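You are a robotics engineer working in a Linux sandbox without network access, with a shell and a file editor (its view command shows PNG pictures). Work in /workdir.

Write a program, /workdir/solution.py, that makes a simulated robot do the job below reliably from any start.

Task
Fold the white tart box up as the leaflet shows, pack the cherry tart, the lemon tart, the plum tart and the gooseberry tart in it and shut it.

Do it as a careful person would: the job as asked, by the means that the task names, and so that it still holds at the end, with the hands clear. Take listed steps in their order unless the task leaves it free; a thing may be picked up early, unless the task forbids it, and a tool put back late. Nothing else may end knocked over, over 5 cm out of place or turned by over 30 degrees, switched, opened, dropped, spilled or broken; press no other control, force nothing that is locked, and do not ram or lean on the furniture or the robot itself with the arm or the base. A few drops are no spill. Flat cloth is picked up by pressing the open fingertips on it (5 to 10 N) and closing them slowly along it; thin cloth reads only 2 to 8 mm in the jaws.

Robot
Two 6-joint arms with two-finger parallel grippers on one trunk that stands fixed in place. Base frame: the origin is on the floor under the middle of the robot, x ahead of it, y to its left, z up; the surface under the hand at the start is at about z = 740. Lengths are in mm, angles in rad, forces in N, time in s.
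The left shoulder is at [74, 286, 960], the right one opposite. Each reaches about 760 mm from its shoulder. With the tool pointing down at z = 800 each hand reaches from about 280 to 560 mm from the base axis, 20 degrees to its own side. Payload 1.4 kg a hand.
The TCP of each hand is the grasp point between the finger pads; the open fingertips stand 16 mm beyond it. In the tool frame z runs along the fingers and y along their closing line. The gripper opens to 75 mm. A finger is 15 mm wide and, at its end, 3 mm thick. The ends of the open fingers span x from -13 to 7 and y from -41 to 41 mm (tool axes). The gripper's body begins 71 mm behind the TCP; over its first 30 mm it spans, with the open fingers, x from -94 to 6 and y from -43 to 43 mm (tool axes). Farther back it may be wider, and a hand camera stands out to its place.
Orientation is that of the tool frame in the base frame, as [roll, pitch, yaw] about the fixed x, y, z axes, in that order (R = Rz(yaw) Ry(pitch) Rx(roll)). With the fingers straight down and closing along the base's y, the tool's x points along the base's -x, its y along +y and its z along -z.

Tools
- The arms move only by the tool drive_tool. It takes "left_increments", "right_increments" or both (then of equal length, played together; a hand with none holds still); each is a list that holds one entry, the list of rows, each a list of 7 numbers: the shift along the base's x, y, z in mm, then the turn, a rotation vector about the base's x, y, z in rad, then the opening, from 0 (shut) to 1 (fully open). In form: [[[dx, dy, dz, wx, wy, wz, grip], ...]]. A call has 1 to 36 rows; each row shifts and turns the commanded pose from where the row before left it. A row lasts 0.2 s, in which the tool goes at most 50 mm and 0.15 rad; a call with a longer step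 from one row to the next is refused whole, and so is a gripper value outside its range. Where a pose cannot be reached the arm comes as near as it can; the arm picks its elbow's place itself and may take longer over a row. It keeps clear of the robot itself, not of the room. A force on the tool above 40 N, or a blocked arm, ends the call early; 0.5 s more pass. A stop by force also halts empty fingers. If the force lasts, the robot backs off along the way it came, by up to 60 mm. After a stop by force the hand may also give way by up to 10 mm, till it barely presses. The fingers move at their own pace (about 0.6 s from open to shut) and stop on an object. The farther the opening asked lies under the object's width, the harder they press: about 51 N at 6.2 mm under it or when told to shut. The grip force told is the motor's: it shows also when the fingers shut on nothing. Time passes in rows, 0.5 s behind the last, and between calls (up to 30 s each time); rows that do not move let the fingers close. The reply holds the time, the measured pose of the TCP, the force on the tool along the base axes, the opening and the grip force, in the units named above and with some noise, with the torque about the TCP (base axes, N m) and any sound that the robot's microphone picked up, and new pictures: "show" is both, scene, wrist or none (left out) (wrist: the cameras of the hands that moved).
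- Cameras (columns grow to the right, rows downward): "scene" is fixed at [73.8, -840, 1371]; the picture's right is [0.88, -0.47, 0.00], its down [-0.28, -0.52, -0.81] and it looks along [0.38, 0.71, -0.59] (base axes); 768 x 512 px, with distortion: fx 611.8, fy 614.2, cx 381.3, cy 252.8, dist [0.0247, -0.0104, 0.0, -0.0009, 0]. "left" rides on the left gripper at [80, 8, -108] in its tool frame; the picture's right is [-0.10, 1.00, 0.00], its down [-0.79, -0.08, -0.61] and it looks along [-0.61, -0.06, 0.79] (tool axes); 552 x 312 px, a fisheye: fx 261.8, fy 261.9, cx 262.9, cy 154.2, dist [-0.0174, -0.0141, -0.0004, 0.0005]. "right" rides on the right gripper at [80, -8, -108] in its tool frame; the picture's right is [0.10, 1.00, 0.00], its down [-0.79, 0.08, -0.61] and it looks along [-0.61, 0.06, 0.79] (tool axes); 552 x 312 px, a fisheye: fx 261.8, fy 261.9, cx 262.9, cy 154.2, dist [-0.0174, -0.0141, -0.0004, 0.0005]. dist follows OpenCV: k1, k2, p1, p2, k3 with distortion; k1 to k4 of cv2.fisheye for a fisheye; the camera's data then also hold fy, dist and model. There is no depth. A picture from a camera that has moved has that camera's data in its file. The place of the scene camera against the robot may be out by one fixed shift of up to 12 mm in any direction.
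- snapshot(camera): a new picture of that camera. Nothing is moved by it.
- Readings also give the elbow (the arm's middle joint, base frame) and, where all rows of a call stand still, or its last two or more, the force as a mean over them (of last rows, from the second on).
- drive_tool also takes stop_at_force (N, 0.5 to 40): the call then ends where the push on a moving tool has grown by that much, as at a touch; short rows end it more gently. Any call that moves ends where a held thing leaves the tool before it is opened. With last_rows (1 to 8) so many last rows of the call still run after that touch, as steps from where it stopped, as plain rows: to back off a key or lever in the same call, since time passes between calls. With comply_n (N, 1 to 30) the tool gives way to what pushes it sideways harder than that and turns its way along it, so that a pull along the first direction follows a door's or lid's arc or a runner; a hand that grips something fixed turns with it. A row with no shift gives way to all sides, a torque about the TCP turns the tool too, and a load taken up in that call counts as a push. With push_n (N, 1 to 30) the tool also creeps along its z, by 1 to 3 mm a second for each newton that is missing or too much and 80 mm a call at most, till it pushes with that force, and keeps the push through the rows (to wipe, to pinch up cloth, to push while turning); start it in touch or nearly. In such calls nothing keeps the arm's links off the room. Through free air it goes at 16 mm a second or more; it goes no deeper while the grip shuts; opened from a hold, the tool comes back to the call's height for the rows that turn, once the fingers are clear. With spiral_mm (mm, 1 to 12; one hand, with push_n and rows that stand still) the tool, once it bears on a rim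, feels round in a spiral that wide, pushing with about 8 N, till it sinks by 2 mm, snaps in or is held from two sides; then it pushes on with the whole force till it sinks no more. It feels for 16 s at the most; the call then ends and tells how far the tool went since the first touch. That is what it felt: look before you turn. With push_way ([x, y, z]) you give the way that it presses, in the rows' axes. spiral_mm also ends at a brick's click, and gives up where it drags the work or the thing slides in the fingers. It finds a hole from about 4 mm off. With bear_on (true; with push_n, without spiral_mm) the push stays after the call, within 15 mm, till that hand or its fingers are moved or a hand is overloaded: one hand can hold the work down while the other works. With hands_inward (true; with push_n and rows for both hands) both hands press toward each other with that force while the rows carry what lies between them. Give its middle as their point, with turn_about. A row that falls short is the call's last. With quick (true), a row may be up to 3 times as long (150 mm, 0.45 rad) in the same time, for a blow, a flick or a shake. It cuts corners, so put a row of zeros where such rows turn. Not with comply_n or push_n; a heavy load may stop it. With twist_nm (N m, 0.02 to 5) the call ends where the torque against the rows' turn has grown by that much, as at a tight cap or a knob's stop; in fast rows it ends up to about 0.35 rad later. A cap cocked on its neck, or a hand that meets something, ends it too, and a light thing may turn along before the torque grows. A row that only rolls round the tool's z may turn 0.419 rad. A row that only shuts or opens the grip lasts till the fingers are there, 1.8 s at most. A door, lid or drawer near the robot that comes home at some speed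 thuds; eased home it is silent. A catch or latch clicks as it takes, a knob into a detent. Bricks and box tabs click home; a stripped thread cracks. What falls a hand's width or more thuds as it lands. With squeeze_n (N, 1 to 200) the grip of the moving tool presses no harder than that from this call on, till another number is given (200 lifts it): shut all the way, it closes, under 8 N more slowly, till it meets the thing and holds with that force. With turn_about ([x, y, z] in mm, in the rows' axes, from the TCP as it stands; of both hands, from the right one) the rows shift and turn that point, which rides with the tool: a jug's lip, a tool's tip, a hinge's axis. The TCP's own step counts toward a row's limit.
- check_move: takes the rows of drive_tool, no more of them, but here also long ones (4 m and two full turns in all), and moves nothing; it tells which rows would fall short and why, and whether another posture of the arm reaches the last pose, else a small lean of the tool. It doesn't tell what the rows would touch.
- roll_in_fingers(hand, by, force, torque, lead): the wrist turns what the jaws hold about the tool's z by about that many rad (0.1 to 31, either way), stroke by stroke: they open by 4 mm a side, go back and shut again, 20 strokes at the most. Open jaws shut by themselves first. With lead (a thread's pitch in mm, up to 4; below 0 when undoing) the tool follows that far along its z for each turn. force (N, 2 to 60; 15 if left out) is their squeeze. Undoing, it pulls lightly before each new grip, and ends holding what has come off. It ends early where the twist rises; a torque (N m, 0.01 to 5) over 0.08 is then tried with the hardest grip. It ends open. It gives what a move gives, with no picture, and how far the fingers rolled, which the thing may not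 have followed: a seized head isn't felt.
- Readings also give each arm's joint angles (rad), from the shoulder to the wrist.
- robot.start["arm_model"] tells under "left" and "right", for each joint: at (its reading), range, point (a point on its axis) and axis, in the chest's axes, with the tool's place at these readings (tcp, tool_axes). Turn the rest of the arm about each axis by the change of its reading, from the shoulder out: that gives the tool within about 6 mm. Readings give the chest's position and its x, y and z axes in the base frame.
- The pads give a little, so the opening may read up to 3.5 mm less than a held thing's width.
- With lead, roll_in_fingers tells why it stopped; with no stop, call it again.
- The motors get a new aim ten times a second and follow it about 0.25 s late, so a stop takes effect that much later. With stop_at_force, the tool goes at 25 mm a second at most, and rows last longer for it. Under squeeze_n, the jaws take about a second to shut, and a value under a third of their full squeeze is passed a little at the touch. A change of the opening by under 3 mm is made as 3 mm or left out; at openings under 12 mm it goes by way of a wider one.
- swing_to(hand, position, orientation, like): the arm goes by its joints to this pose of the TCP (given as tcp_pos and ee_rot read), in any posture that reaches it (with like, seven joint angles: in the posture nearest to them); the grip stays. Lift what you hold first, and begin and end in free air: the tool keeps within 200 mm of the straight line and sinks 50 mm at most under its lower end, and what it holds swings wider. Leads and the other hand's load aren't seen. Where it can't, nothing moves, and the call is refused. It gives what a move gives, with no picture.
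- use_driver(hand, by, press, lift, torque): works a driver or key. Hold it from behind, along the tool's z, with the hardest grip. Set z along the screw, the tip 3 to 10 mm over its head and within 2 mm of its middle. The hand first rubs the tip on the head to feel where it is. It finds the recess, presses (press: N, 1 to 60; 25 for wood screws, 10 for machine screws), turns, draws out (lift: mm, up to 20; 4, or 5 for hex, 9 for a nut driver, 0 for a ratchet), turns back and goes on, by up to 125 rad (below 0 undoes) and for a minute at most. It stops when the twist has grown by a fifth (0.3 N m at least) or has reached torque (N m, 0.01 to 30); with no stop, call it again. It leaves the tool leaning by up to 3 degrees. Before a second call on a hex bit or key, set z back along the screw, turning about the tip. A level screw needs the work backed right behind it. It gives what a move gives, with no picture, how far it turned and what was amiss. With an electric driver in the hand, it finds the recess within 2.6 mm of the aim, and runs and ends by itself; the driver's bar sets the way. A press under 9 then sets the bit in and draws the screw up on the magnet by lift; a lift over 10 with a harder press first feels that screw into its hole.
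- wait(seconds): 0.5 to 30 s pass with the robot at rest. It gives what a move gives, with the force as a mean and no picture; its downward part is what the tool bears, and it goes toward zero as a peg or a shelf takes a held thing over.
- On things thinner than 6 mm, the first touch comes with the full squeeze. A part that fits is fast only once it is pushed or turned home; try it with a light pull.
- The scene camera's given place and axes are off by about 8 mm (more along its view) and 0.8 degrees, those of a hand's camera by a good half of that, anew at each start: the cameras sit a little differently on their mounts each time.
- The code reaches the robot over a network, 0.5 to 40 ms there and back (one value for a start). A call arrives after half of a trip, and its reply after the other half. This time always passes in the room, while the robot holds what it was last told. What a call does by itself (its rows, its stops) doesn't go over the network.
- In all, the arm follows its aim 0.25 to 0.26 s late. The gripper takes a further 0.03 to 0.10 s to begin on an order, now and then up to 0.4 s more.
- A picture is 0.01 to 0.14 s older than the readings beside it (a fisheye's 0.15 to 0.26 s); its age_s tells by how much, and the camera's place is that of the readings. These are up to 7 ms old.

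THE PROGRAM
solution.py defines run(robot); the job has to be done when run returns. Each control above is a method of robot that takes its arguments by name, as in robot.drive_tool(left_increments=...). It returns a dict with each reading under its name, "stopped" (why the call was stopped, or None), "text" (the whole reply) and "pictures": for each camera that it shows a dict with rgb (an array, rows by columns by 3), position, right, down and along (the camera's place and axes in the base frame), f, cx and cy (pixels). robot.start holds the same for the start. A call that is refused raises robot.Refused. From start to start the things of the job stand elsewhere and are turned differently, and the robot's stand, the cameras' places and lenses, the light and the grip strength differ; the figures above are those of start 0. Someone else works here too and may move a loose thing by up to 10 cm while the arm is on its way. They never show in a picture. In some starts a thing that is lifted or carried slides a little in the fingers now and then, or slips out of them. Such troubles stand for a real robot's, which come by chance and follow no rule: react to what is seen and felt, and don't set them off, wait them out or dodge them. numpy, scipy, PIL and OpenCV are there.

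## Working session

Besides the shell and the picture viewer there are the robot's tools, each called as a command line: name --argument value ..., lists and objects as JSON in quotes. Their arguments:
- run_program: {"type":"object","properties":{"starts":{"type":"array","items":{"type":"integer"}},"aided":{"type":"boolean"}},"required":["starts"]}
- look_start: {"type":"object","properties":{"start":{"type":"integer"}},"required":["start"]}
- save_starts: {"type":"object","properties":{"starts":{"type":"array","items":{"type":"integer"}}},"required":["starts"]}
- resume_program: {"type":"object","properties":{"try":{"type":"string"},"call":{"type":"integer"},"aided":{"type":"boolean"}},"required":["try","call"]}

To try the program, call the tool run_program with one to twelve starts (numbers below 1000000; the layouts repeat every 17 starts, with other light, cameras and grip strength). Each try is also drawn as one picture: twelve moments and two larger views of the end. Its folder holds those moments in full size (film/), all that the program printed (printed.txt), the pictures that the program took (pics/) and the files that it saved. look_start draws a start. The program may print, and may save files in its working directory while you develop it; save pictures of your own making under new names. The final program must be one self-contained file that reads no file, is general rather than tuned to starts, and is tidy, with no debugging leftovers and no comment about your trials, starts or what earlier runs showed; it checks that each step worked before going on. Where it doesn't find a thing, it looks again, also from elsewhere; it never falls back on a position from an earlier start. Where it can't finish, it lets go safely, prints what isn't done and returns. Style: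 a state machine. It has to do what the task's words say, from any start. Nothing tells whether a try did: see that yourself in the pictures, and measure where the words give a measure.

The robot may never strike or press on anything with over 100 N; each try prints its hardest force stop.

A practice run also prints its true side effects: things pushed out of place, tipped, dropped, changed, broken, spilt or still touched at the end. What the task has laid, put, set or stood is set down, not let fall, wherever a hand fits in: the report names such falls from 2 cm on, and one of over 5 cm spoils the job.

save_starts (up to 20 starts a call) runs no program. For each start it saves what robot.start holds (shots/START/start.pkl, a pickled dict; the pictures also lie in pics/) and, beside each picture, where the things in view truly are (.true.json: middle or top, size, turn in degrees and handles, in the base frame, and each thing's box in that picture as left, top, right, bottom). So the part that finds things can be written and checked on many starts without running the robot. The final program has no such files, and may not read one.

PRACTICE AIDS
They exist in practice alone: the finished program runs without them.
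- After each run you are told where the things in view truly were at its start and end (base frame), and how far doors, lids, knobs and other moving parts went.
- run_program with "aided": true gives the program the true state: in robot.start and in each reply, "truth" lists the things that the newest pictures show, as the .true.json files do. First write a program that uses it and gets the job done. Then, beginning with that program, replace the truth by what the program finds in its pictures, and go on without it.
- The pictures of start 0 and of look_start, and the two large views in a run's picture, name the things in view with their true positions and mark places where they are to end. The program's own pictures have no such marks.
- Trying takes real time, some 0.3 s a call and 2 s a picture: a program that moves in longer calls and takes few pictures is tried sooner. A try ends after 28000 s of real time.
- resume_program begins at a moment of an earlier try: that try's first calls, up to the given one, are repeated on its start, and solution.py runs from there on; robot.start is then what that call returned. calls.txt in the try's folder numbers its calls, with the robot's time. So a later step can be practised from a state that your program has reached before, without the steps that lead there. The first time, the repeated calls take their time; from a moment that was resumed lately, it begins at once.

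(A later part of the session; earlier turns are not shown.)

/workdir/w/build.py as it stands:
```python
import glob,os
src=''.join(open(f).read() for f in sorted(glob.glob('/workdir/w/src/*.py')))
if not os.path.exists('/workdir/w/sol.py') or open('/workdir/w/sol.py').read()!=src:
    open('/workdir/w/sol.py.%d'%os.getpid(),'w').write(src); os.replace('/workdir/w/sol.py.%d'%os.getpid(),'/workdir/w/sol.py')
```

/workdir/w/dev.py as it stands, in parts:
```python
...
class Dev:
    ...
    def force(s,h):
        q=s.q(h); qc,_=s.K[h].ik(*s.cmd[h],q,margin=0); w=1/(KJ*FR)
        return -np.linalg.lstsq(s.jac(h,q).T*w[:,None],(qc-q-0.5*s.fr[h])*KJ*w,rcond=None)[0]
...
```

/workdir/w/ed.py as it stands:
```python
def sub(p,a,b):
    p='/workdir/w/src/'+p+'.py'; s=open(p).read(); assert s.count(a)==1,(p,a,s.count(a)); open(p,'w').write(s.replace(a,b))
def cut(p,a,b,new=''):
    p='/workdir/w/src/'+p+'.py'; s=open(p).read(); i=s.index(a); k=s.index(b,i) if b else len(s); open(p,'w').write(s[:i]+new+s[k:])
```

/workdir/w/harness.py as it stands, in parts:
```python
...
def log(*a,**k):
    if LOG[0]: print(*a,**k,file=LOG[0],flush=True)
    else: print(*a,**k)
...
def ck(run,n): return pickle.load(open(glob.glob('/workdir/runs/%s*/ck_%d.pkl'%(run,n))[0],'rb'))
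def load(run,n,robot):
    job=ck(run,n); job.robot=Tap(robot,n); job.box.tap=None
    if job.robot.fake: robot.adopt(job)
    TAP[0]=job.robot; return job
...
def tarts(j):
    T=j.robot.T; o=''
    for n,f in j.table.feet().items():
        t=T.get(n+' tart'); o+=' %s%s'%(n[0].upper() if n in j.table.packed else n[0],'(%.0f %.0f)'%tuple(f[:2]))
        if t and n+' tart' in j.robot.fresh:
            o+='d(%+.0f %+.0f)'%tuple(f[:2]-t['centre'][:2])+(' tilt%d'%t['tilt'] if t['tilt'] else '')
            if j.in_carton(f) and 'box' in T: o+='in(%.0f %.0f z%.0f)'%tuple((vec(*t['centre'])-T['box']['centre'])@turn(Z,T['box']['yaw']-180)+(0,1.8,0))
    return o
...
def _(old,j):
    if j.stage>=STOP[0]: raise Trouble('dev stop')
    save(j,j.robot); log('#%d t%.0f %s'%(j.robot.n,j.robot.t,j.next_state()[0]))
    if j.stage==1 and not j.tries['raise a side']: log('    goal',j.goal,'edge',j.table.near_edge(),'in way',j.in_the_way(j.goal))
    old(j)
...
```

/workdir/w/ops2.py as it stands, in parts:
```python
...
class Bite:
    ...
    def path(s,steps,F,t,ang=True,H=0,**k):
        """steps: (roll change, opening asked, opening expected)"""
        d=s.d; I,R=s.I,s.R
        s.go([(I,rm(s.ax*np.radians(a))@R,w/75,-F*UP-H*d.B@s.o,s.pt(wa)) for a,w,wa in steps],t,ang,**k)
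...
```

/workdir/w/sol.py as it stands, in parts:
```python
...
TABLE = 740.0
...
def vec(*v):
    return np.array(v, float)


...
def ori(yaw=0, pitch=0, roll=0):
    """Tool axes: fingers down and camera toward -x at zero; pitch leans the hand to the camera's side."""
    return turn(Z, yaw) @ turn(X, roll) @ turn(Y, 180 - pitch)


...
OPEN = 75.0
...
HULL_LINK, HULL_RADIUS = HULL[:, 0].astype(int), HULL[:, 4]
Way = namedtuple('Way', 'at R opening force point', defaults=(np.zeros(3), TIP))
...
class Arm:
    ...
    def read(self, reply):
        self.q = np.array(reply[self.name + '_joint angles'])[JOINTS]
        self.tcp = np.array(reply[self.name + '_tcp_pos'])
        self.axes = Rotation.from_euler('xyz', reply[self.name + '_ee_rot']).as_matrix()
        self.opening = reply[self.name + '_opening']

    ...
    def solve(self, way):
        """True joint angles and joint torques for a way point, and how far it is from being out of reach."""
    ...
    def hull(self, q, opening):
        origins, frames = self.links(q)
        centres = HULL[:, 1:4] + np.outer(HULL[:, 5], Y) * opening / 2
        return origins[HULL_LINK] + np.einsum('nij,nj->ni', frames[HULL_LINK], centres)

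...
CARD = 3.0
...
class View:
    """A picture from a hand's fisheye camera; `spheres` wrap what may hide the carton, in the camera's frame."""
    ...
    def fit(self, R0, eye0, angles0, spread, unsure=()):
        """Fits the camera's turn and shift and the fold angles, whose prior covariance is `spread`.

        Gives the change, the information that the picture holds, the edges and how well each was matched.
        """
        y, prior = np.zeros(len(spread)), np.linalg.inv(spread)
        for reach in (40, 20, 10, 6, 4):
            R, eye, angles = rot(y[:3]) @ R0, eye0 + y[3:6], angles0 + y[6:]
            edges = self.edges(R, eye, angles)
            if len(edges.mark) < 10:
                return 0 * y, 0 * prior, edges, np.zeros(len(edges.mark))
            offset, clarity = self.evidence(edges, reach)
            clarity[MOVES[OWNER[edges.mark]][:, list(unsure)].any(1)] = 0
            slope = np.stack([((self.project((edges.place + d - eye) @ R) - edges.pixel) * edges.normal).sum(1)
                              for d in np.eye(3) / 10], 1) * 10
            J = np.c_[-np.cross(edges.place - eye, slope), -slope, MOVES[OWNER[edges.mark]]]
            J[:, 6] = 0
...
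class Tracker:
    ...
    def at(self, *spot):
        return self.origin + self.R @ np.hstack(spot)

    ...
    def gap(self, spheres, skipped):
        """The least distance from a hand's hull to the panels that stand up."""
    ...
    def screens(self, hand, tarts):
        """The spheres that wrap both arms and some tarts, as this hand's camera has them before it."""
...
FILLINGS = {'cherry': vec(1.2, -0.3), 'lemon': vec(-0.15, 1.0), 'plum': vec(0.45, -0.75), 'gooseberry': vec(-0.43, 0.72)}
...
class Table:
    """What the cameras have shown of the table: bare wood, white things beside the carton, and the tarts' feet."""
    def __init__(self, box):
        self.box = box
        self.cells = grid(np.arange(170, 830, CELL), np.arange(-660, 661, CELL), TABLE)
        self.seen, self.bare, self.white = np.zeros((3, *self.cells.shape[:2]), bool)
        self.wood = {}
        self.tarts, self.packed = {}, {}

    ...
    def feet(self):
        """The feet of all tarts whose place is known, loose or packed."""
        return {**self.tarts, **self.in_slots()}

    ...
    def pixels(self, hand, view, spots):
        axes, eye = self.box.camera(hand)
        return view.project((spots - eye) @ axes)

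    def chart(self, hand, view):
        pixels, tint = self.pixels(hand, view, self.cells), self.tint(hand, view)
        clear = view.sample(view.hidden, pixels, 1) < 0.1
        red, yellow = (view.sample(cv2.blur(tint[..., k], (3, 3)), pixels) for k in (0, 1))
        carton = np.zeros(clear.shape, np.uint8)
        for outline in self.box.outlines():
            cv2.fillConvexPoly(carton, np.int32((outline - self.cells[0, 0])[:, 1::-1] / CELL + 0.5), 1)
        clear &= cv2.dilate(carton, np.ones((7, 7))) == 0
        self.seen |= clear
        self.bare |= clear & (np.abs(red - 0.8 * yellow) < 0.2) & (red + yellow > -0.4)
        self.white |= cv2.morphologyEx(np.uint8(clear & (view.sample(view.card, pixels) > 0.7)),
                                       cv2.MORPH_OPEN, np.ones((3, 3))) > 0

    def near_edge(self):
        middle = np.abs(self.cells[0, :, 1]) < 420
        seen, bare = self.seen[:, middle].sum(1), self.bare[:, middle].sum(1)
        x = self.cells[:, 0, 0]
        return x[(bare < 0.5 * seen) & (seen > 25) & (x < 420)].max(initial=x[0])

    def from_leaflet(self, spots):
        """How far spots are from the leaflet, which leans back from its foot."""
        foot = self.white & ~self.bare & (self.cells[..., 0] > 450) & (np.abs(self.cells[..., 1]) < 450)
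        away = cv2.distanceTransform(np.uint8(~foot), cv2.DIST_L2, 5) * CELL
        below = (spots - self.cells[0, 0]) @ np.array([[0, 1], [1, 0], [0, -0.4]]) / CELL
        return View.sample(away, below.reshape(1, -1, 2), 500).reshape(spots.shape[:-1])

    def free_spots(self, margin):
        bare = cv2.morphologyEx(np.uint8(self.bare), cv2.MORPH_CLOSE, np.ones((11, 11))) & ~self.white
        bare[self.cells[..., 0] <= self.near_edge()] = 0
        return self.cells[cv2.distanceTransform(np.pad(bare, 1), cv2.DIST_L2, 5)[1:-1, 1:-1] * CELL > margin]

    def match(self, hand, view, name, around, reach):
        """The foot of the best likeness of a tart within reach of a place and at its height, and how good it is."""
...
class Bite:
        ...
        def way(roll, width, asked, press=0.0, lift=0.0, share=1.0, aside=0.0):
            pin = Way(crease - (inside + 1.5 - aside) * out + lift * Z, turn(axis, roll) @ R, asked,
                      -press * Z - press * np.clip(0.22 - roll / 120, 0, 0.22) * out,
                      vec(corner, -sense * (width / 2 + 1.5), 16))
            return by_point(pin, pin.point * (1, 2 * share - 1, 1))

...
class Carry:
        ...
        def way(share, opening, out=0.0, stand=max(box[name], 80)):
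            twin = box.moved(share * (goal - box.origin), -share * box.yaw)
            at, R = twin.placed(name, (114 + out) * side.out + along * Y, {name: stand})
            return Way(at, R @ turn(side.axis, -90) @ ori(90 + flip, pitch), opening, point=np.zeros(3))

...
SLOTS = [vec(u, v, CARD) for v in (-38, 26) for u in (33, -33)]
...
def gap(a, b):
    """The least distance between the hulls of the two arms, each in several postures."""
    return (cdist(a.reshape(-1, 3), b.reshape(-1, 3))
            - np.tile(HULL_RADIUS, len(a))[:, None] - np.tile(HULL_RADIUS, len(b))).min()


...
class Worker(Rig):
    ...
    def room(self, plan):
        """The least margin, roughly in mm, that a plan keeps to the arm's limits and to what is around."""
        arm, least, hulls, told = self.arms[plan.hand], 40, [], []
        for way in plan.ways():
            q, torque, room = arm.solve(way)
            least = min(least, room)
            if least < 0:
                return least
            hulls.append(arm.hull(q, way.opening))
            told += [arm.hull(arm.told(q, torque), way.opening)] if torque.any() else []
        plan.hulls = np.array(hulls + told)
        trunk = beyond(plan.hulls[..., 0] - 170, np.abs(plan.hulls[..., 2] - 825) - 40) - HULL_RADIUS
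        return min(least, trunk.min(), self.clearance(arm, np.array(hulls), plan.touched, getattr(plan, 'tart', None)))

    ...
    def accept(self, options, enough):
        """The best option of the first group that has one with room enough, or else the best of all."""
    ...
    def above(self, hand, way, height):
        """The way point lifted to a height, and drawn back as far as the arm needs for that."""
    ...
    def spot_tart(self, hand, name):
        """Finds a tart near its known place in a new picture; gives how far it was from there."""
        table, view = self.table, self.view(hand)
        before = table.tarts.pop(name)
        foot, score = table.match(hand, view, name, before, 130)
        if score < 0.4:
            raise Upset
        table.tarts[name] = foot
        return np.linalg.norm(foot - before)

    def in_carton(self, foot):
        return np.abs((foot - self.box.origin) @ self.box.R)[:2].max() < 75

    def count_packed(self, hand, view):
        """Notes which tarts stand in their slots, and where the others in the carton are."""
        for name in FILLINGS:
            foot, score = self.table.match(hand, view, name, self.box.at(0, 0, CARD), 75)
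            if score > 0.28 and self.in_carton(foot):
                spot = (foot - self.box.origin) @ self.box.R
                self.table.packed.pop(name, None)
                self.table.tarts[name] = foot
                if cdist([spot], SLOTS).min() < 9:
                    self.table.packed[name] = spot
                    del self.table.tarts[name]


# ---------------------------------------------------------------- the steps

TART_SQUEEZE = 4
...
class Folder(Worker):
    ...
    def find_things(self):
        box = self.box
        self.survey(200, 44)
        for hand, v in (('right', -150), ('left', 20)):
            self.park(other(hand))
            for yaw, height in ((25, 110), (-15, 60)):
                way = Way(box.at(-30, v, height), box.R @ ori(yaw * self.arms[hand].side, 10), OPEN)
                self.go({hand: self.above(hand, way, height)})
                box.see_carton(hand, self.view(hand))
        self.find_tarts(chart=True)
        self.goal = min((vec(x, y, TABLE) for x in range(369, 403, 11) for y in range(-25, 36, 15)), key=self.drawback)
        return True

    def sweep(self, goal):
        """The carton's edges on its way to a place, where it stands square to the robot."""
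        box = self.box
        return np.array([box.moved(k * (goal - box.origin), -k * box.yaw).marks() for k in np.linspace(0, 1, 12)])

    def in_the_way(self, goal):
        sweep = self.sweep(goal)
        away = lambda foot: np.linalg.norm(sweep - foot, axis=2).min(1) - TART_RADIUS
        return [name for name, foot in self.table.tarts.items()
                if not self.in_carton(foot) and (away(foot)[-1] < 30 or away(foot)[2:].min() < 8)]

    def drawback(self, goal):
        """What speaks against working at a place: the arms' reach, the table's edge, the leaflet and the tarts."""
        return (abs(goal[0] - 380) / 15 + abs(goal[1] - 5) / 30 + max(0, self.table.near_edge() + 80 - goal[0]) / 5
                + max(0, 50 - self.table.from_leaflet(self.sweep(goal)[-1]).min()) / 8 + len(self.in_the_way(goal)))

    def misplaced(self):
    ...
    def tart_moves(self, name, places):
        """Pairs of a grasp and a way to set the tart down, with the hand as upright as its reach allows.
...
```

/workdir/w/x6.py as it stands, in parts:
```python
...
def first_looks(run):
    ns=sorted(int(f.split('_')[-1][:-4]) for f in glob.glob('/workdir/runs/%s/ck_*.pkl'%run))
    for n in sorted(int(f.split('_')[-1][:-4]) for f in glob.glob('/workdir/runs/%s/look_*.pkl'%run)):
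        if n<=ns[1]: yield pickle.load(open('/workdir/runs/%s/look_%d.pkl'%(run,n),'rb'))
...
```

```bash
cd /workdir/w; export OMP_NUM_THREADS=1 OPENBLAS_NUM_THREADS=1; cat > x9.py <<'E'
from harness import *
import re
for d in sorted(glob.glob('/workdir/runs/092*')):
    run=os.path.basename(d)
    ns=re.findall(r'#(\d+) t\d+ pack the tarts\n +room \d+ \((\w+),right',open(d+'/log.txt').read())
    for n,name in ns[:2]:
        j=ck(run,int(n)); box=j.box
        take,put=j.accept(j.tart_moves(name,j.slots),14); arm=j.arms['right']; pitch=take.variant[3]
        res=[]
        def test(ways):
            S=[arm.solve(w) for w in ways]
            if min(s[2] for s in S)<4: return -99,-99
            H=np.array([arm.hull(q,OPEN) for a,b in zip(S,S[1:]) for q in np.linspace(a[0],b[0],8)])
            return box.gap(H,()),(j.table.from_leaflet(H)+15-HULL_RADIUS).min()
        h=90
        for u,yaw in itertools.product((150,175,200,225),(-90,-45,0,45,90)):
            vias=[j.above('right',Way(box.at(u,v,0),ori(yaw,pitch),OPEN),h) for v in (-250,-90)]
            g=test([j.above('right',take.near,h)]+vias+[j.above('right',put.hover,h)]); res.append((min(g),u,yaw,*g))
        res.sort(reverse=True)
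        print(run[4:],name[0],take.foot[:2].round(),'yaw',round(take.variant[2]),round(put.variant[2]),'p',pitch,'box',box.origin[:2].round(),'ba%.0f li%.0f'%(box['back'],box['lid']),' '.join('u%d y%d:%.0f/%.0f'%r[1:] for r in res[:4]))
E
python x9.py
```

```text
    room 22 (gooseberry,right,-23,18,75) (gooseberry,right,153,18,64)
start18 g [ 532. -500.] yaw -23 153 p 18 box [360.  15.] ba45 li6 u225 y90:57/130 u200 y90:49/149 u225 y-45:37/141 u175 y90:31/174
    room 19 (plum,right,-14,18,75) (plum,right,48,18,64)
start18 p [ 395. -385.] yaw -14 48 p 18 box [360.  14.] ba42 li11 u200 y90:27/150 u225 y90:24/131 u175 y90:21/174 u225 y45:17/137
    room 20 (plum,right,-14,5,75) (plum,right,-26,5,64)
start21 p [ 481. -404.] yaw -14 -26 p 5 box [393.  12.] ba43 li11 u225 y-90:20/112 u225 y90:18/110 u200 y-90:13/140 u175 y-90:12/159
    room 20 (gooseberry,right,-69,5,75) (gooseberry,right,-23,5,64)
start26 g [ 518. -458.] yaw -69 -23 p 5 box [379.  -6.] ba39 li13 u200 y-90:47/44 u225 y-90:52/37 u175 y-90:28/72 u225 y-45:27/30
    room 14 (plum,right,-19,5,75) (plum,right,52,5,64)
start26 p [ 412. -422.] yaw -19 52 p 5 box [379.  -7.] ba44 li8 u225 y90:26/24 u200 y90:23/46 u175 y90:21/73 u200 y-90:18/44
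    room 20 (gooseberry,right,-2,30,75) (gooseberry,right,-46,30,64)
start31 g [ 630. -315.] yaw -2 -46 p 30 box [384.  19.] ba43 li13 u225 y-45:18/25 u175 y90:17/56 u200 y90:12/46 u200 y45:7/45
    room 18 (plum,right,-20,18,75) (plum,right,44,18,64)
start31 p [ 384. -420.] yaw -20 44 p 18 box [385.  19.] ba43 li15 u225 y-90:29/25 u225 y-45:23/24 u150 y90:14/78 u175 y90:14/56
    room 21 (gooseberry,right,-11,5,75) (gooseberry,right,-33,5,64)
start37 g [ 505. -390.] yaw -11 -33 p 5 box [374.  10.] ba45 li11 u225 y-90:46/112 u200 y-90:37/143 u225 y-45:36/120 u200 y90:34/144
    room 17 (plum,right,-25,5,75) (plum,right,132,5,64)
start37 p [ 385. -450.] yaw -25 132 p 5 box [374.  10.] ba46 li11 u225 y90:48/113 u200 y90:43/143 u225 y-90:32/112 u225 y-45:30/119
    room 20 (gooseberry,right,-17,30,75) (gooseberry,right,-44,30,64)
start39 g [ 605. -462.] yaw -17 -44 p 30 box [388.  16.] ba47 li7 u225 y-45:28/111 u200 y90:14/126 u175 y90:12/149 u200 y-45:7/135
    room 19 (plum,right,-22,18,75) (plum,right,46,18,64)
start39 p [ 404. -442.] yaw -22 46 p 18 box [389.  17.] ba48 li7 u225 y-90:34/105 u200 y-90:30/133 u175 y-90:20/156 u225 y-45:17/119
    room 20 (gooseberry,right,-11,5,75) (gooseberry,right,-27,5,64)
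start41 g [ 488. -380.] yaw -11 -27 p 5 box [386.   8.] ba42 li11 u225 y90:21/99 u200 y90:20/111 u225 y45:16/101 u175 y90:16/135
    room 15 (plum,right,-22,5,75) (plum,right,48,5,64)
start41 p [ 404. -440.] yaw -22 48 p 5 box [387.   9.] ba43 li10 u225 y-90:34/93 u200 y-90:32/124 u200 y90:24/109 u175 y90:24/133
    room 17 (gooseberry,right,-36,50,75) (gooseberry,right,-29,50,75)
start44 g [ 718. -432.] yaw -36 -29 p 50 box [378. -10.] ba42 li11 u225 y90:73/117 u200 y90:56/118 u175 y90:31/118 u225 y45:23/101
    room 21 (gooseberry,right,-119,5,75) (gooseberry,right,135,5,64)
start44 g [ 500. -546.] yaw -119 135 p 5 box [378. -10.] ba42 li11 u225 y90:55/156 u200 y90:46/187 u225 y-45:40/175 u225 y-90:37/163
    room 23 (gooseberry,right,-2,50,75) (gooseberry,right,-18,50,75)
start46 g [ 672. -318.] yaw -2 -18 p 50 box [377.  12.] ba39 li16 u225 y90:57/133 u200 y90:51/139 u175 y90:26/166 u225 y-45:23/124
    room 20 (gooseberry,right,-17,30,75) (gooseberry,right,-41,30,64)
start46 g [ 600. -469.] yaw -17 -41 p 30 box [377.  12.] ba39 li16 u225 y-45:29/138 u200 y90:21/161 u225 y45:16/144 u175 y90:14/178
    room 20 (gooseberry,right,-2,30,75) (gooseberry,right,-46,30,64)
start48 g [ 628. -320.] yaw -2 -46 p 30 box [379.   7.] ba43 li14 u225 y-45:18/25 u175 y90:14/56 u200 y90:11/35 u225 y90:8/25
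    room 14 (plum,right,-21,5,75) (plum,right,134,5,64)
start48 p [ 390. -424.] yaw -21 134 p 5 box [379.   6.] ba44 li14 u200 y90:43/44 u200 y-90:34/42 u175 y90:26/60 u225 y-45:26/37
    room 22 (gooseberry,right,38,18,75) (gooseberry,right,150,18,64)
start50 g [ 592. -180.] yaw 38 150 p 18 box [377.   9.] ba39 li13 u200 y90:45/29 u175 y90:29/47 u225 y45:25/20 u225 y90:45/15
    room 20 (plum,right,-20,5,75) (plum,right,44,5,64)
start50 p [ 409. -428.] yaw -20 44 p 5 box [375.   9.] ba42 li13 u225 y-90:42/35 u200 y-90:41/33 u200 y90:28/30 u175 y90:28/40
```

```bash
cd /workdir/w; grep -n -A60 'pack the tarts' ../runs/092_start44/log.txt | cut -c1-200 | head -120; cat ov.py
```

```text
137:#596 t1350 pack the tarts
138-    room 17 (gooseberry,right,-36,50,75) (gooseberry,right,-29,50,75)
139-    #603 spot_tart  c(395 248)d(-17 +10) p(408 -450)d(-2 -1) l(558 350)d(-12 +20) g(732 -417)d(+10 +24)
140-    #605 >>  right hand out of reach, approached as far as the arm can: row 1 (row 1: the arm is stretched; short by 8.0 mm and 0.017 rad)
141-    grip [-3.  0.  0.] w42.9
142-    #628 spot_tart  c(395 248)d(-17 +10) p(408 -450)d(-2 -1) l(558 350)d(-12 +20) g(500 -546)d(+14 +10)
143:#628 t1398 pack the tarts
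144-    room 21 (gooseberry,right,-119,5,75) (gooseberry,right,135,5,64)
145-    #632 spot_tart  c(395 248)d(-17 +10) p(408 -450)d(-2 -1) l(558 350)d(-12 +20)
146-    UPSET in spot_tart < _ < <lambda> < move_tart
147-#633 t1408 find the tarts
148-    #640 l q0.74 (393 -23 y-3) d(-14 +13 +2.6) NFE=90/85
149-    #640 count_packed  c(395 248)d(-17 +10) p(408 -450)d(-2 -1) l(558 350)d(-12 +20)
150-    #655 find_tarts  c(385 258)d(-27 +20) l(545 358)d(-25 +28) p(408 -440)d(-2 +9) g(492 -545)d(+6 +11)
151:#655 t1440 pack the tarts
152-    room 21 (gooseberry,right,-120,5,75) (gooseberry,right,135,5,64)
153-    #659 spot_tart  c(385 258)d(-27 +20) l(545 358)d(-25 +28) p(408 -440)d(-2 +9)
154-    UPSET in spot_tart < _ < <lambda> < move_tart
155-#660 t1448 find the tarts
156-    #667 l q0.75 (393 -23 y-3) d(-14 +13 +2.6) NFE=90/84
157-    #667 count_packed  c(385 258)d(-27 +20) l(545 358)d(-25 +28) p(408 -440)d(-2 +9)
158-    #695 find_tarts  c(388 255)d(-24 +17) l(542 358)d(-28 +28) g(488 -542)d(+2 +14) p(408 -440)d(-2 +9)
159:#695 t1496 pack the tarts
160-    room 20 (gooseberry,right,-80,5,75) (gooseberry,right,135,5,64)
161-    #699 spot_tart  c(388 255)d(-24 +17) l(542 358)d(-28 +28) p(408 -440)d(-2 +9) g(491 -544)d(+5 +12)
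162-    #704 spot_tart  c(388 255)d(-24 +17) l(542 358)d(-28 +28) p(408 -440)d(-2 +9) g(493 -543)d(+7 +13)
163-    #715 r q0.69 (393 -23 y-3) d(-14 +13 +2.6)
164-    grip [-3.  0.  0.] w43.3
165-    #734 l q0.74 (393 -23 y-3) d(-14 +13 +2.6) NFE=90/85
166-    #734 count_packed  c(388 255)d(-24 +17) l(542 358)d(-28 +28) p(408 -440)d(-2 +9) G(409 -49)d(-14 +14)in(32 -39 z12)
167:#734 t1554 pack the tarts
168-    room 20 (lemon,left,7,5,75) (lemon,left,-30,5,64)
169-    #738 spot_tart  c(388 255)d(-24 +17) p(408 -440)d(-2 +9) l(550 356)d(-20 +26) G(409 -49)d(-14 +14)in(32 -39 z12)
170-    #743 spot_tart  c(388 255)d(-24 +17) p(408 -440)d(-2 +9) l(552 354)d(-18 +24) G(409 -49)d(-14 +14)in(32 -39 z12)
171-    #754 l q0.73 (393 -23 y-3) d(-14 +13 +2.6) NFE=90/84
172-    grip [-3.  0.  0.] w42.9
173-    #769 l q0.74 (393 -23 y-3) d(-14 +13 +2.7) NFE=90/84
174-    #769 count_packed  c(388 255)d(-24 +17) p(408 -440)d(-2 +9) L(352 14)d(-12 +11)in(-30 24 z12) G(409 -49)d(-14 +14)in(32 -39 z12)
175:#769 t1596 pack the tarts
176-    room 17 (plum,right,-22,5,75) (plum,right,45,5,64)
177-    #776 spot_tart  c(388 255)d(-24 +17) p(412 -438)d(+4 +11) L(352 14)d(-12 +11)in(-30 24 z12) G(409 -49)d(-14 +14)in(32 -39 z12)
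178-    #781 spot_tart  c(388 255)d(-24 +17) p(413 -439)d(+4 +10) L(352 14)d(-12 +11)in(-30 24 z12) G(409 -49)d(-14 +14)in(32 -39 z12)
179-    #792 r q0.85 (393 -23 y-3) d(-14 +13 +2.7) NFE=90/84
180-    grip [-3.  0.  0.] w45.5
181-    #811 l q0.72 (393 -23 y-3) d(-14 +13 +2.7) NFE=90/84
182-    #811 count_packed  c(388 255)d(-24 +17) L(351 12)d(-13 +9)in(-30 24 z12) P(346 -51)d(-13 +10)in(-32 -40 z12) G(409 -49)d(-14 +14)in(32 -39 z12)
183:#811 t1657 pack the tarts
184-    room 18 (cherry,left,-8,5,75) (cherry,left,-135,5,64)
185-    #815 spot_tart  c(390 257)d(-22 +19) L(351 12)d(-13 +9)in(-30 24 z12) P(346 -51)d(-13 +10)in(-32 -40 z12) G(409 -49)d(-14 +14)in(32 -39 z12)
186-    #820 spot_tart  c(390 256)d(-22 +18) L(351 12)d(-13 +9)in(-30 24 z12) P(346 -51)d(-13 +10)in(-32 -40 z12) G(409 -49)d(-14 +14)in(32 -39 z12)
187-    #831 l FAIL0.49 (393 -23 y-3) d(-14 +13 +2.7) NFE=90/84
188-    #831 l q0.53 (393 -23 y-3) d(-7 +16 +2.9) li=?/10 NFE=90/83
189-    grip [-3.  0.  0.] w43.3
190-    #846 l q0.66 (394 -23 y-3) d(-10 +15 +2.7) NFE=90/83
191-    #846 count_packed  c(426 20)d(-11 +16)in(42 29 z12) L(355 14)d(-10 +11)in(-30 24 z12) P(351 -49)d(-8 +13)in(-33 -41 z12) G(414 -47)d(-9 +16)in(31 -39 z12)
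192:#846 t1700 pack the tarts
193-    room 18 (cherry,left,-150,5,64) (cherry,left,-135,5,64)
194-    #850 spot_tart  L(355 14)d(-10 +11)in(-30 24 z12) P(351 -49)d(-8 +13)in(-33 -41 z12) G(414 -47)d(-9 +16)in(31 -39 z12)
195-    UPSET in spot_tart < _ < <lambda> < move_tart
196-#851 t1707 find the tarts
197-    #855 l q0.66 (394 -23 y-3) d(-11 +14 +2.6) NFE=90/83
198-    #855 count_packed  c(425 20)d(-12 +16)in(42 29 z12) L(354 14)d(-11 +11)in(-30 24 z12) P(350 -49)d(-9 +13)in(-33 -41 z12) G(413 -48)d(-10 +15)in(31 -39 z12)
199:#855 t1712 pack the tarts
200-    room 18 (cherry,left,-150,5,64) (cherry,left,-135,5,64)
201-    #859 spot_tart  L(354 14)d(-11 +11)in(-30 24 z12) P(350 -49)d(-9 +13)in(-33 -41 z12) G(413 -48)d(-10 +15)in(31 -39 z12)
202-    UPSET in spot_tart < _ < <lambda> < move_tart
203-#860 t1719 find the tarts
204-    #864 l q0.67 (394 -23 y-3) d(-12 +14 +2.6) NFE=90/83
205-    #864 count_packed  c(424 19)d(-13 +15)in(42 29 z12) L(354 13)d(-11 +10)in(-30 24 z12) P(349 -50)d(-10 +12)in(-33 -41 z12) G(412 -48)d(-11 +15)in(31 -39 z12)
206:#864 t1724 pack the tarts
207-    room 18 (cherry,left,-150,5,64) (cherry,left,-135,5,64)
208-    #868 spot_tart  L(354 13)d(-11 +10)in(-30 24 z12) P(349 -50)d(-10 +12)in(-33 -41 z12) G(412 -48)d(-11 +15)in(31 -39 z12)
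209-    UPSET in spot_tart < _ < <lambda> < move_tart
210-#869 t1730 find the tarts
211-    #873 l q0.66 (394 -23 y-3) d(-12 +13 +2.5) NFE=90/83
212-    #873 count_packed  c(424 19)d(-13 +15)in(42 29 z12) L(353 13)d(-12 +10)in(-30 24 z12) P(349 -50)d(-10 +12)in(-33 -41 z12) G(412 -49)d(-11 +14)in(31 -39 z12)
213:#873 t1736 pack the tarts
214-    room 18 (cherry,left,-150,5,64) (cherry,left,-135,5,64)
215-    #877 spot_tart  L(353 13)d(-12 +10)in(-30 24 z12) P(349 -50)d(-10 +12)in(-33 -41 z12) G(412 -49)d(-11 +14)in(31 -39 z12)
216-    UPSET in spot_tart < _ < <lambda> < move_tart
217-#878 t1742 find the tarts
218-    #882 l q0.66 (394 -23 y-3) d(-12 +13 +2.5) NFE=90/83
219-    #882 count_packed  c(424 19)d(-13 +15)in(42 29 z12) L(353 13)d(-12 +10)in(-30 24 z12) P(349 -50)d(-10 +12)in(-33 -41 z12) G(412 -49)d(-11 +14)in(31 -39 z12)
220:#882 t1748 pack the tarts
221-    room 18 (cherry,left,-150,5,64) (cherry,left,-135,5,64)
222-    #886 spot_tart  L(353 13)d(-12 +10)in(-30 24 z12) P(349 -50)d(-10 +12)in(-33 -41 z12) G(412 -49)d(-11 +14)in(31 -39 z12)
223-    UPSET in spot_tart < _ < <lambda> < move_tart
224-#887 t1754 find the tarts
225-    #891 l q0.69 (394 -23 y-3) d(-12 +13 +2.5) in=99/102 NFE=90/83
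226-    #891 count_packed  c(424 19)d(-13 +15)in(42 29 z12) L(353 13)d(-12 +10)in(-30 24 z12) P(349 -50)d(-10 +12)in(-33 -41 z12) G(412 -49)d(-11 +14)in(31 -39 z12)
227:#891 t1759 pack the tarts
228-    room 18 (cherry,left,-151,5,64) (cherry,left,-136,5,64)
229-    #895 spot_tart  L(353 13)d(-12 +10)in(-30 24 z12) P(349 -50)d(-10 +12)in(-33 -41 z12) G(412 -49)d(-11 +14)in(31 -39 z12)
230-    UPSET in spot_tart < _ < <lambda> < move_tart
231-#896 t1766 find the tarts
232-    #900 l q0.65 (394 -23 y-3) d(-12 +13 +2.5) NFE=90/83
233-    #900 count_packed  c(424 19)d(-13 +15)in(42 29 z12) L(353 13)d(-12 +10)in(-30 24 z12) P(349 -50)d(-10 +12)in(-33 -41 z12) G(412 -49)d(-11 +14)in(31 -39 z12)
234:#900 t1771 pack the tarts
235-    room 18 (cherry,left,-151,5,64) (cherry,left,-136,5,64)
236-    #904 spot_tart  L(353 13)d(-12 +10)in(-30 24 z12) P(349 -50)d(-10 +12)in(-33 -41 z12) G(412 -49)d(-11 +14)in(31 -39 z12)
237-    UPSET in spot_tart < _ < <lambda> < move_tart
238-#905 t1778 find the tarts
239-    #909 l q0.67 (394 -23 y-3) d(-12 +13 +2.4) in=99/105 NFE=90/83
240-    #909 count_packed  c(423 18)d(-14 +14)in(42 29 z12) L(353 12)d(-12 +9)in(-30 24 z12) P(348 -51)d(-11 +11)in(-33 -41 z12) G(411 -49)d(-12 +14)in(31 -39 z12)
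241:#909 t1783 pack the tarts
242-    room 18 (cherry,left,-151,5,64) (cherry,left,-136,5,64)
243-    #913 spot_tart  L(353 12)d(-12 +9)in(-30 24 z12) P(348 -51)d(-11 +11)in(-33 -41 z12) G(411 -49)d(-12 +14)in(31 -39 z12)
244-    UPSET in spot_tart < _ < <lambda> < move_tart
245-#914 t1789 find the tarts
246-END #922 t1805 (394 -23 y-3) d(-12 +13 +2.4) fr=90/88 ri=80/83 in=99/105 ba=?/42 li=?/10 fl=45/45 NS=89/90 NFE=90/83 NBE=90/91 NW=?/89 FS=89/89 FFE=90/90 FBE=90/91 FW=?/90
"""ov.py run:n ... -> m.png overlay of the fit"""
from harness import *
import cv2
def getlook(run,n):
    f=glob.glob('/workdir/runs/%s/look_%s.pkl'%(run,n))[0]
    n,hand,box,pic,T,fresh=pickle.load(open(f,'rb'))
    return hand,box,View(pic,box.screens(hand,[])),T,fresh
def overlay(hand,box,view,k=1.5):
    box.see_carton(hand,view,0)
    H=box.sensitivity(hand); y,info,e,m=view.fit(*box.local(hand),box.angles,H@box.P@H.T)
    im=view.rgb[:,:,::-1].copy(); im[view.hidden>0.5]=(im[view.hidden>0.5]*0.7+(40,0,0)).astype(np.uint8)
    im=cv2.resize(im,None,fx=k,fy=k,interpolation=cv2.INTER_CUBIC)
    for p,c,g in zip(e.pixel,e.look,m):
        q=tuple(int(x) for x in (p+0.5)*k)
        col=[(0,200,0),(255,0,0),(255,255,0),(255,0,255),(0,200,255)][c]
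        if g<0.4: cv2.circle(im,q,3,(0,0,255),1)
        cv2.circle(im,q,1,col,-1)
    cv2.putText(im,' '.join('%.2f'%s for s in SHARES),(4,16),0,0.5,(0,255,0))
    return im
if __name__=='__main__':
    ims=[]
    for a in sys.argv[1:]:
        run,n=a.split(':'); run=run.replace('s','_start'); h,b,v,T,fr=getlook(run,n); im=overlay(h,b,v); cv2.putText(im,a,(4,34),0,0.5,(0,255,0)); ims.append(im)
    if len(ims)%2 and len(ims)>1: ims.append(0*ims[0])
    cv2.imwrite('/workdir/w/m.png',np.vstack([np.hstack(ims[i:i+2]) for i in range(0,len(ims),2)]))
```

```bash
cd /workdir/w; cat > x10.py <<'E'
from harness import *
ims=[]
for a in sys.argv[1:]:
    run,n,name=a.split(':'); run=run.replace('s','_start')
    n_,hand,box,pic,T,fresh=pickle.load(open('/workdir/runs/%s/look_%s.pkl'%(run,n),'rb'))
    v=View(pic,box.screens(hand,[])); tb=Table(box)
    c=max(int(x.split('_')[-1][:-4]) for x in glob.glob('/workdir/runs/%s/ck_*'%run) if int(x.split('_')[-1][:-4])<int(n)); j=ck(run,c); tb.wood=j.table.wood
    f=j.table.feet()[name]; foot,s=tb.match(hand,v,name,f,130)
    im=v.rgb[:,:,::-1].copy(); im[v.hidden>0.5]=(im[v.hidden>0.5]*0.7+(40,0,0)).astype(np.uint8)
    for p,col in ((f,(0,255,0)),(foot,(0,0,255))): cv2.circle(im,tuple(int(x) for x in tb.pixels(hand,v,(p+17*Z)[None])[0]),4,col,1)
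    cv2.putText(im,'%s %.2f'%(a,s),(4,16),0,0.5,(0,255,0)); ims.append(im)
if len(ims)%2: ims.append(0*ims[0])
cv2.imwrite('m.png',np.vstack([np.hstack(ims[i:i+2]) for i in range(0,len(ims),2)]))
E
grep -n -B3 'UPSET in spot' ../runs/092_start46/log.txt | cut -c1-160; python x10.py 092s44:632:gooseberry 092s44:659:gooseberry 092s44:850:cherry 092s44:831:cherry
```

```text
31-    room 40 (gooseberry,right,5,18,75) (gooseberry,right,-22,18,75)
32-    #137 spot_tart  c(332 310)d(-8 +2) l(542 462)d(-4 +6) p(517 -386)d(-4 -4) g(599 -248)d(-4 -2)
33-    #141 spot_tart  c(332 310)d(-8 +2) l(542 462)d(-4 +6) p(517 -386)d(-4 -4)
34:    UPSET in spot_tart < _ < <lambda> < move_tart
```

View /workdir/w/m.png

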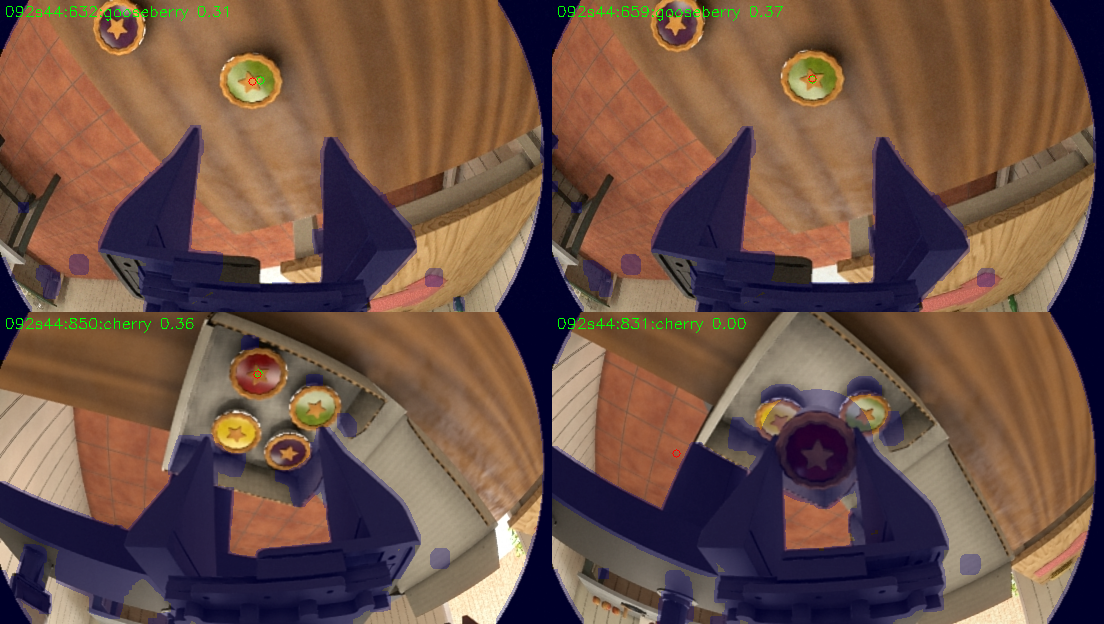

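```bash
cd /workdir/w; export OMP_NUM_THREADS=1 OPENBLAS_NUM_THREADS=1; rm -rf src_old3; cp -r src src_old3; cat > p1.py <<'E'
from ed import *
sub('b_table.py',"""        self.seen, self.bare, self.white = np.zeros((3, *self.cells.shape[:2]), bool)
""","""        self.bare, self.white = np.zeros((2, *self.cells.shape[:2]), bool)
        self.jumps, self.pairs = np.zeros((2, len(self.cells) - 2))
        self.edge = self.cells[0, 0, 0]
""")
sub('b_table.py',"""        self.seen |= clear
        self.bare |= clear & (np.abs(red - 0.8 * yellow) < 0.2) & (red + yellow > -0.4)
""","""        wood = clear & (np.abs(red - 0.8 * yellow) < 0.2) & (red + yellow > -0.4)
        self.bare |= wood
""")
cut('b_table.py',"""
    def near_edge(self):""","    def from_leaflet","""        self.trace_edge(wood[2:] & clear[:-2], np.hypot(red[2:] - red[:-2], yellow[2:] - yellow[:-2]) > 0.1)

    def trace_edge(self, pairs, jumps):
        \"\"\"The table's near edge is the line across it along which the tint jumps from that of wood to another.\"\"\"
        self.pairs += pairs.sum(1)
        self.jumps += (pairs & jumps).sum(1)
        x = self.cells[1:-1, 0, 0]
        share = self.jumps / (self.pairs + 60) * (x < 360)
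        self.edge = x[share.argmax() if share.max() > 0.45 else 0]

""")
sub('b_table.py',"self.near_edge()","self.edge")
sub('f_steps.py',"""        self.goal = min((vec(x, y, TABLE) for x in range(369, 403, 11) for y in range(-25, 36, 15)), key=self.drawback)
""","""        nearest = np.clip(self.table.edge + 88, 369, 416)
        self.goal = min((vec(nearest + x, y, TABLE) for x in range(0, 34, 11) for y in range(-25, 36, 15)), key=self.drawback)
""")
sub('f_steps.py',"""the arms' reach, the table's edge, the leaflet and the tarts.\"\"\"
        return (abs(goal[0] - 380) / 15 + abs(goal[1] - 5) / 30 + max(0, self.table.near_edge() + 80 - goal[0]) / 5
                + max(0, 50 - self.table.from_leaflet(self.sweep(goal)[-1]).min()) / 8 + len(self.in_the_way(goal)))
""","""the arms' reach, the leaflet and the tarts.\"\"\"
        return (abs(goal[0] - 380) / 15 + max(0, goal[0] - 402) / 5 + abs(goal[1] - 5) / 30 + len(self.in_the_way(goal))
                + max(0, 50 - self.table.from_leaflet(self.sweep(goal)[-1]).min()) / 8)
""")
sub('e_job.py',"""            least = min(least, room)
            if least < 0:""","""            pins = way.force[2] < -4 and way.at[2] < TABLE + 15
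            least = min(least, room, way.at[0] - self.table.edge - 3 if pins else room)
            if least < 0:""")
sub('e_job.py',"""        if score < 0.4:
            raise Upset
        table.tarts[name] = foot
        return np.linalg.norm(foot - before)
""","""        shift = np.linalg.norm(foot - before)
        if score < (0.15 if shift < 25 else 0.4):
            raise Upset
        table.tarts[name] = foot
        return shift
""")
cut('e_job.py',"""        \"\"\"Notes which tarts stand""","del self.table.tarts[name]","""        \"\"\"Notes which tarts stand in their slots, and where the others in the carton are.

        They may stand farther from their slots once no more room is needed for another.
        \"\"\"
        box, table, spots = self.box, self.table, {}
        for name in FILLINGS:
            foot, score = table.match(hand, view, name, box.at(0, 0, CARD), 75)
            if score > 0.28 and self.in_carton(foot):
                table.packed.pop(name, None)
                table.tarts[name], spots[name] = foot, (foot - box.origin) @ box.R
        for name, spot in spots.items():
            if cdist([spot], SLOTS).min() < (12 if len(spots) == len(FILLINGS) else 9):
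                table.packed[name] = spot
                """)
sub('e_job.py',"del self.table.tarts[name]","del table.tarts[name]")
E
cat ed.py; python p1.py; sed -i 's/j.table.near_edge()/j.table.edge/' harness.py; grep -n "near_edge\|\.seen" *.py src/*.py | grep -v "^sol.py\|^p1" | cut -c1-120; tail -22 src/e_job.py
```

```text
def sub(p,a,b):
    p='/workdir/w/src/'+p+'.py'; s=open(p).read(); assert s.count(a)==1,(p,a,s.count(a)); open(p,'w').write(s.replace(a,b))
def cut(p,a,b,new=''):
    p='/workdir/w/src/'+p+'.py'; s=open(p).read(); i=s.index(a); k=s.index(b,i) if b else len(s); open(p,'w').write(s[:i]+new+s[k:])
dev.py:30:        s.r=r; s.seen=[]
dev.py:32:            n=t['name'].replace('white tart box','').strip() or 'box'; s.T[n]=t; s.seen.append(n)
dev.py:40:        return '%s y%d t%d '%([int(x) for x in b['centre']],b['yaw'],b['tilt'])+' '.join('%s=%.1f'%(SH[n],s.T[
dry2.py:37:    j.table.seen[:]=True; j.table.bare[:]=(c[...,0]>min(b['centre'][0]-150,220))&(np.abs(c[...,1])<600)
dry2.py:39:    under=(cdist(c.reshape(-1,3),j.box.marks()).min(1)<30).reshape(c.shape[:2]); j.table.bare&=~under; j.tabl
t22.py:13:    print('edge',tb.near_edge())
t22.py:14:    im=np.uint8(np.dstack([tb.white*255,tb.bare*120,tb.seen*120]))
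x6.py:16:    tb=final.table; m=np.abs(tb.cells[0,:,1])<420; print([(int(x),int(b),int(s)) for x,b,s in zip(tb.cells[:,0,
x7.py:4:    L=list(first_looks(run)); tb=table_of(run); old=tb.near_edge(); J=np.zeros((2,len(tb.cells)-2)); per=[]
src/b_table.py:29:        self.seen, self.bare, self.white = np.zeros((3, *self.cells.shape[:2]), bool)
src/b_table.py:57:        self.seen |= clear
src/b_table.py:62:    def near_edge(self):
src/b_table.py:64:        seen, bare = self.seen[:, middle].sum(1), self.bare[:, middle].sum(1)
src/b_table.py:77:        bare[self.cells[..., 0] <= self.near_edge()] = 0
src/f_steps.py:48:        return (abs(goal[0] - 380) / 15 + abs(goal[1] - 5) / 30 + max(0, self.table.near_edge() + 80 -
        table, view = self.table, self.view(hand)
        before = table.tarts.pop(name)
        foot, score = table.match(hand, view, name, before, 130)
        if score < 0.4:
            raise Upset
        table.tarts[name] = foot
        return np.linalg.norm(foot - before)

    def in_carton(self, foot):
        return np.abs((foot - self.box.origin) @ self.box.R)[:2].max() < 75

    def count_packed(self, hand, view):
        """Notes which tarts stand in their slots, and where the others in the carton are."""
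        for name in FILLINGS:
            foot, score = self.table.match(hand, view, name, self.box.at(0, 0, CARD), 75)
            if score > 0.28 and self.in_carton(foot):
                spot = (foot - self.box.origin) @ self.box.R
                self.table.packed.pop(name, None)
                self.table.tarts[name] = foot
                if cdist([spot], SLOTS).min() < 9:
                    self.table.packed[name] = spot
                    del self.table.tarts[name]Traceback (most recent call last):
  File "/workdir/w/p1.py", line 2, in <module>
    sub('b_table.py',"""        self.seen, self.bare, self.white = np.zeros((3, *self.cells.shape[:2]), bool)
    ~~~^^^^^^^^^^^^^^^^^^^^^^^^^^^^^^^^^^^^^^^^^^^^^^^^^^^^^^^^^^^^^^^^^^^^^^^^^^^^^^^^^^^^^^^^^^^^^^^^^^^^^^
    ""","""        self.bare, self.white = np.zeros((2, *self.cells.shape[:2]), bool)
    ^^^^^^^^^^^^^^^^^^^^^^^^^^^^^^^^^^^^^^^^^^^^^^^^^^^^^^^^^^^^^^^^^^^^^^^^^^^^^^^^^
            self.jumps, self.pairs = np.zeros((2, len(self.cells) - 2))
            ^^^^^^^^^^^^^^^^^^^^^^^^^^^^^^^^^^^^^^^^^^^^^^^^^^^^^^^^^^^
            self.edge = self.cells[0, 0, 0]
            ^^^^^^^^^^^^^^^^^^^^^^^^^^^^^^^
    """)
    ^^^^
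  File "/workdir/w/ed.py", line 2, in sub
    p='/workdir/w/src/'+p+'.py'; s=open(p).read(); assert s.count(a)==1,(p,a,s.count(a)); open(p,'w').write(s.replace(a,b))
                                   ~~~~^^^
FileNotFoundError: [Errno 2] No such file or directory: '/workdir/w/src/b_table.py.py'
```

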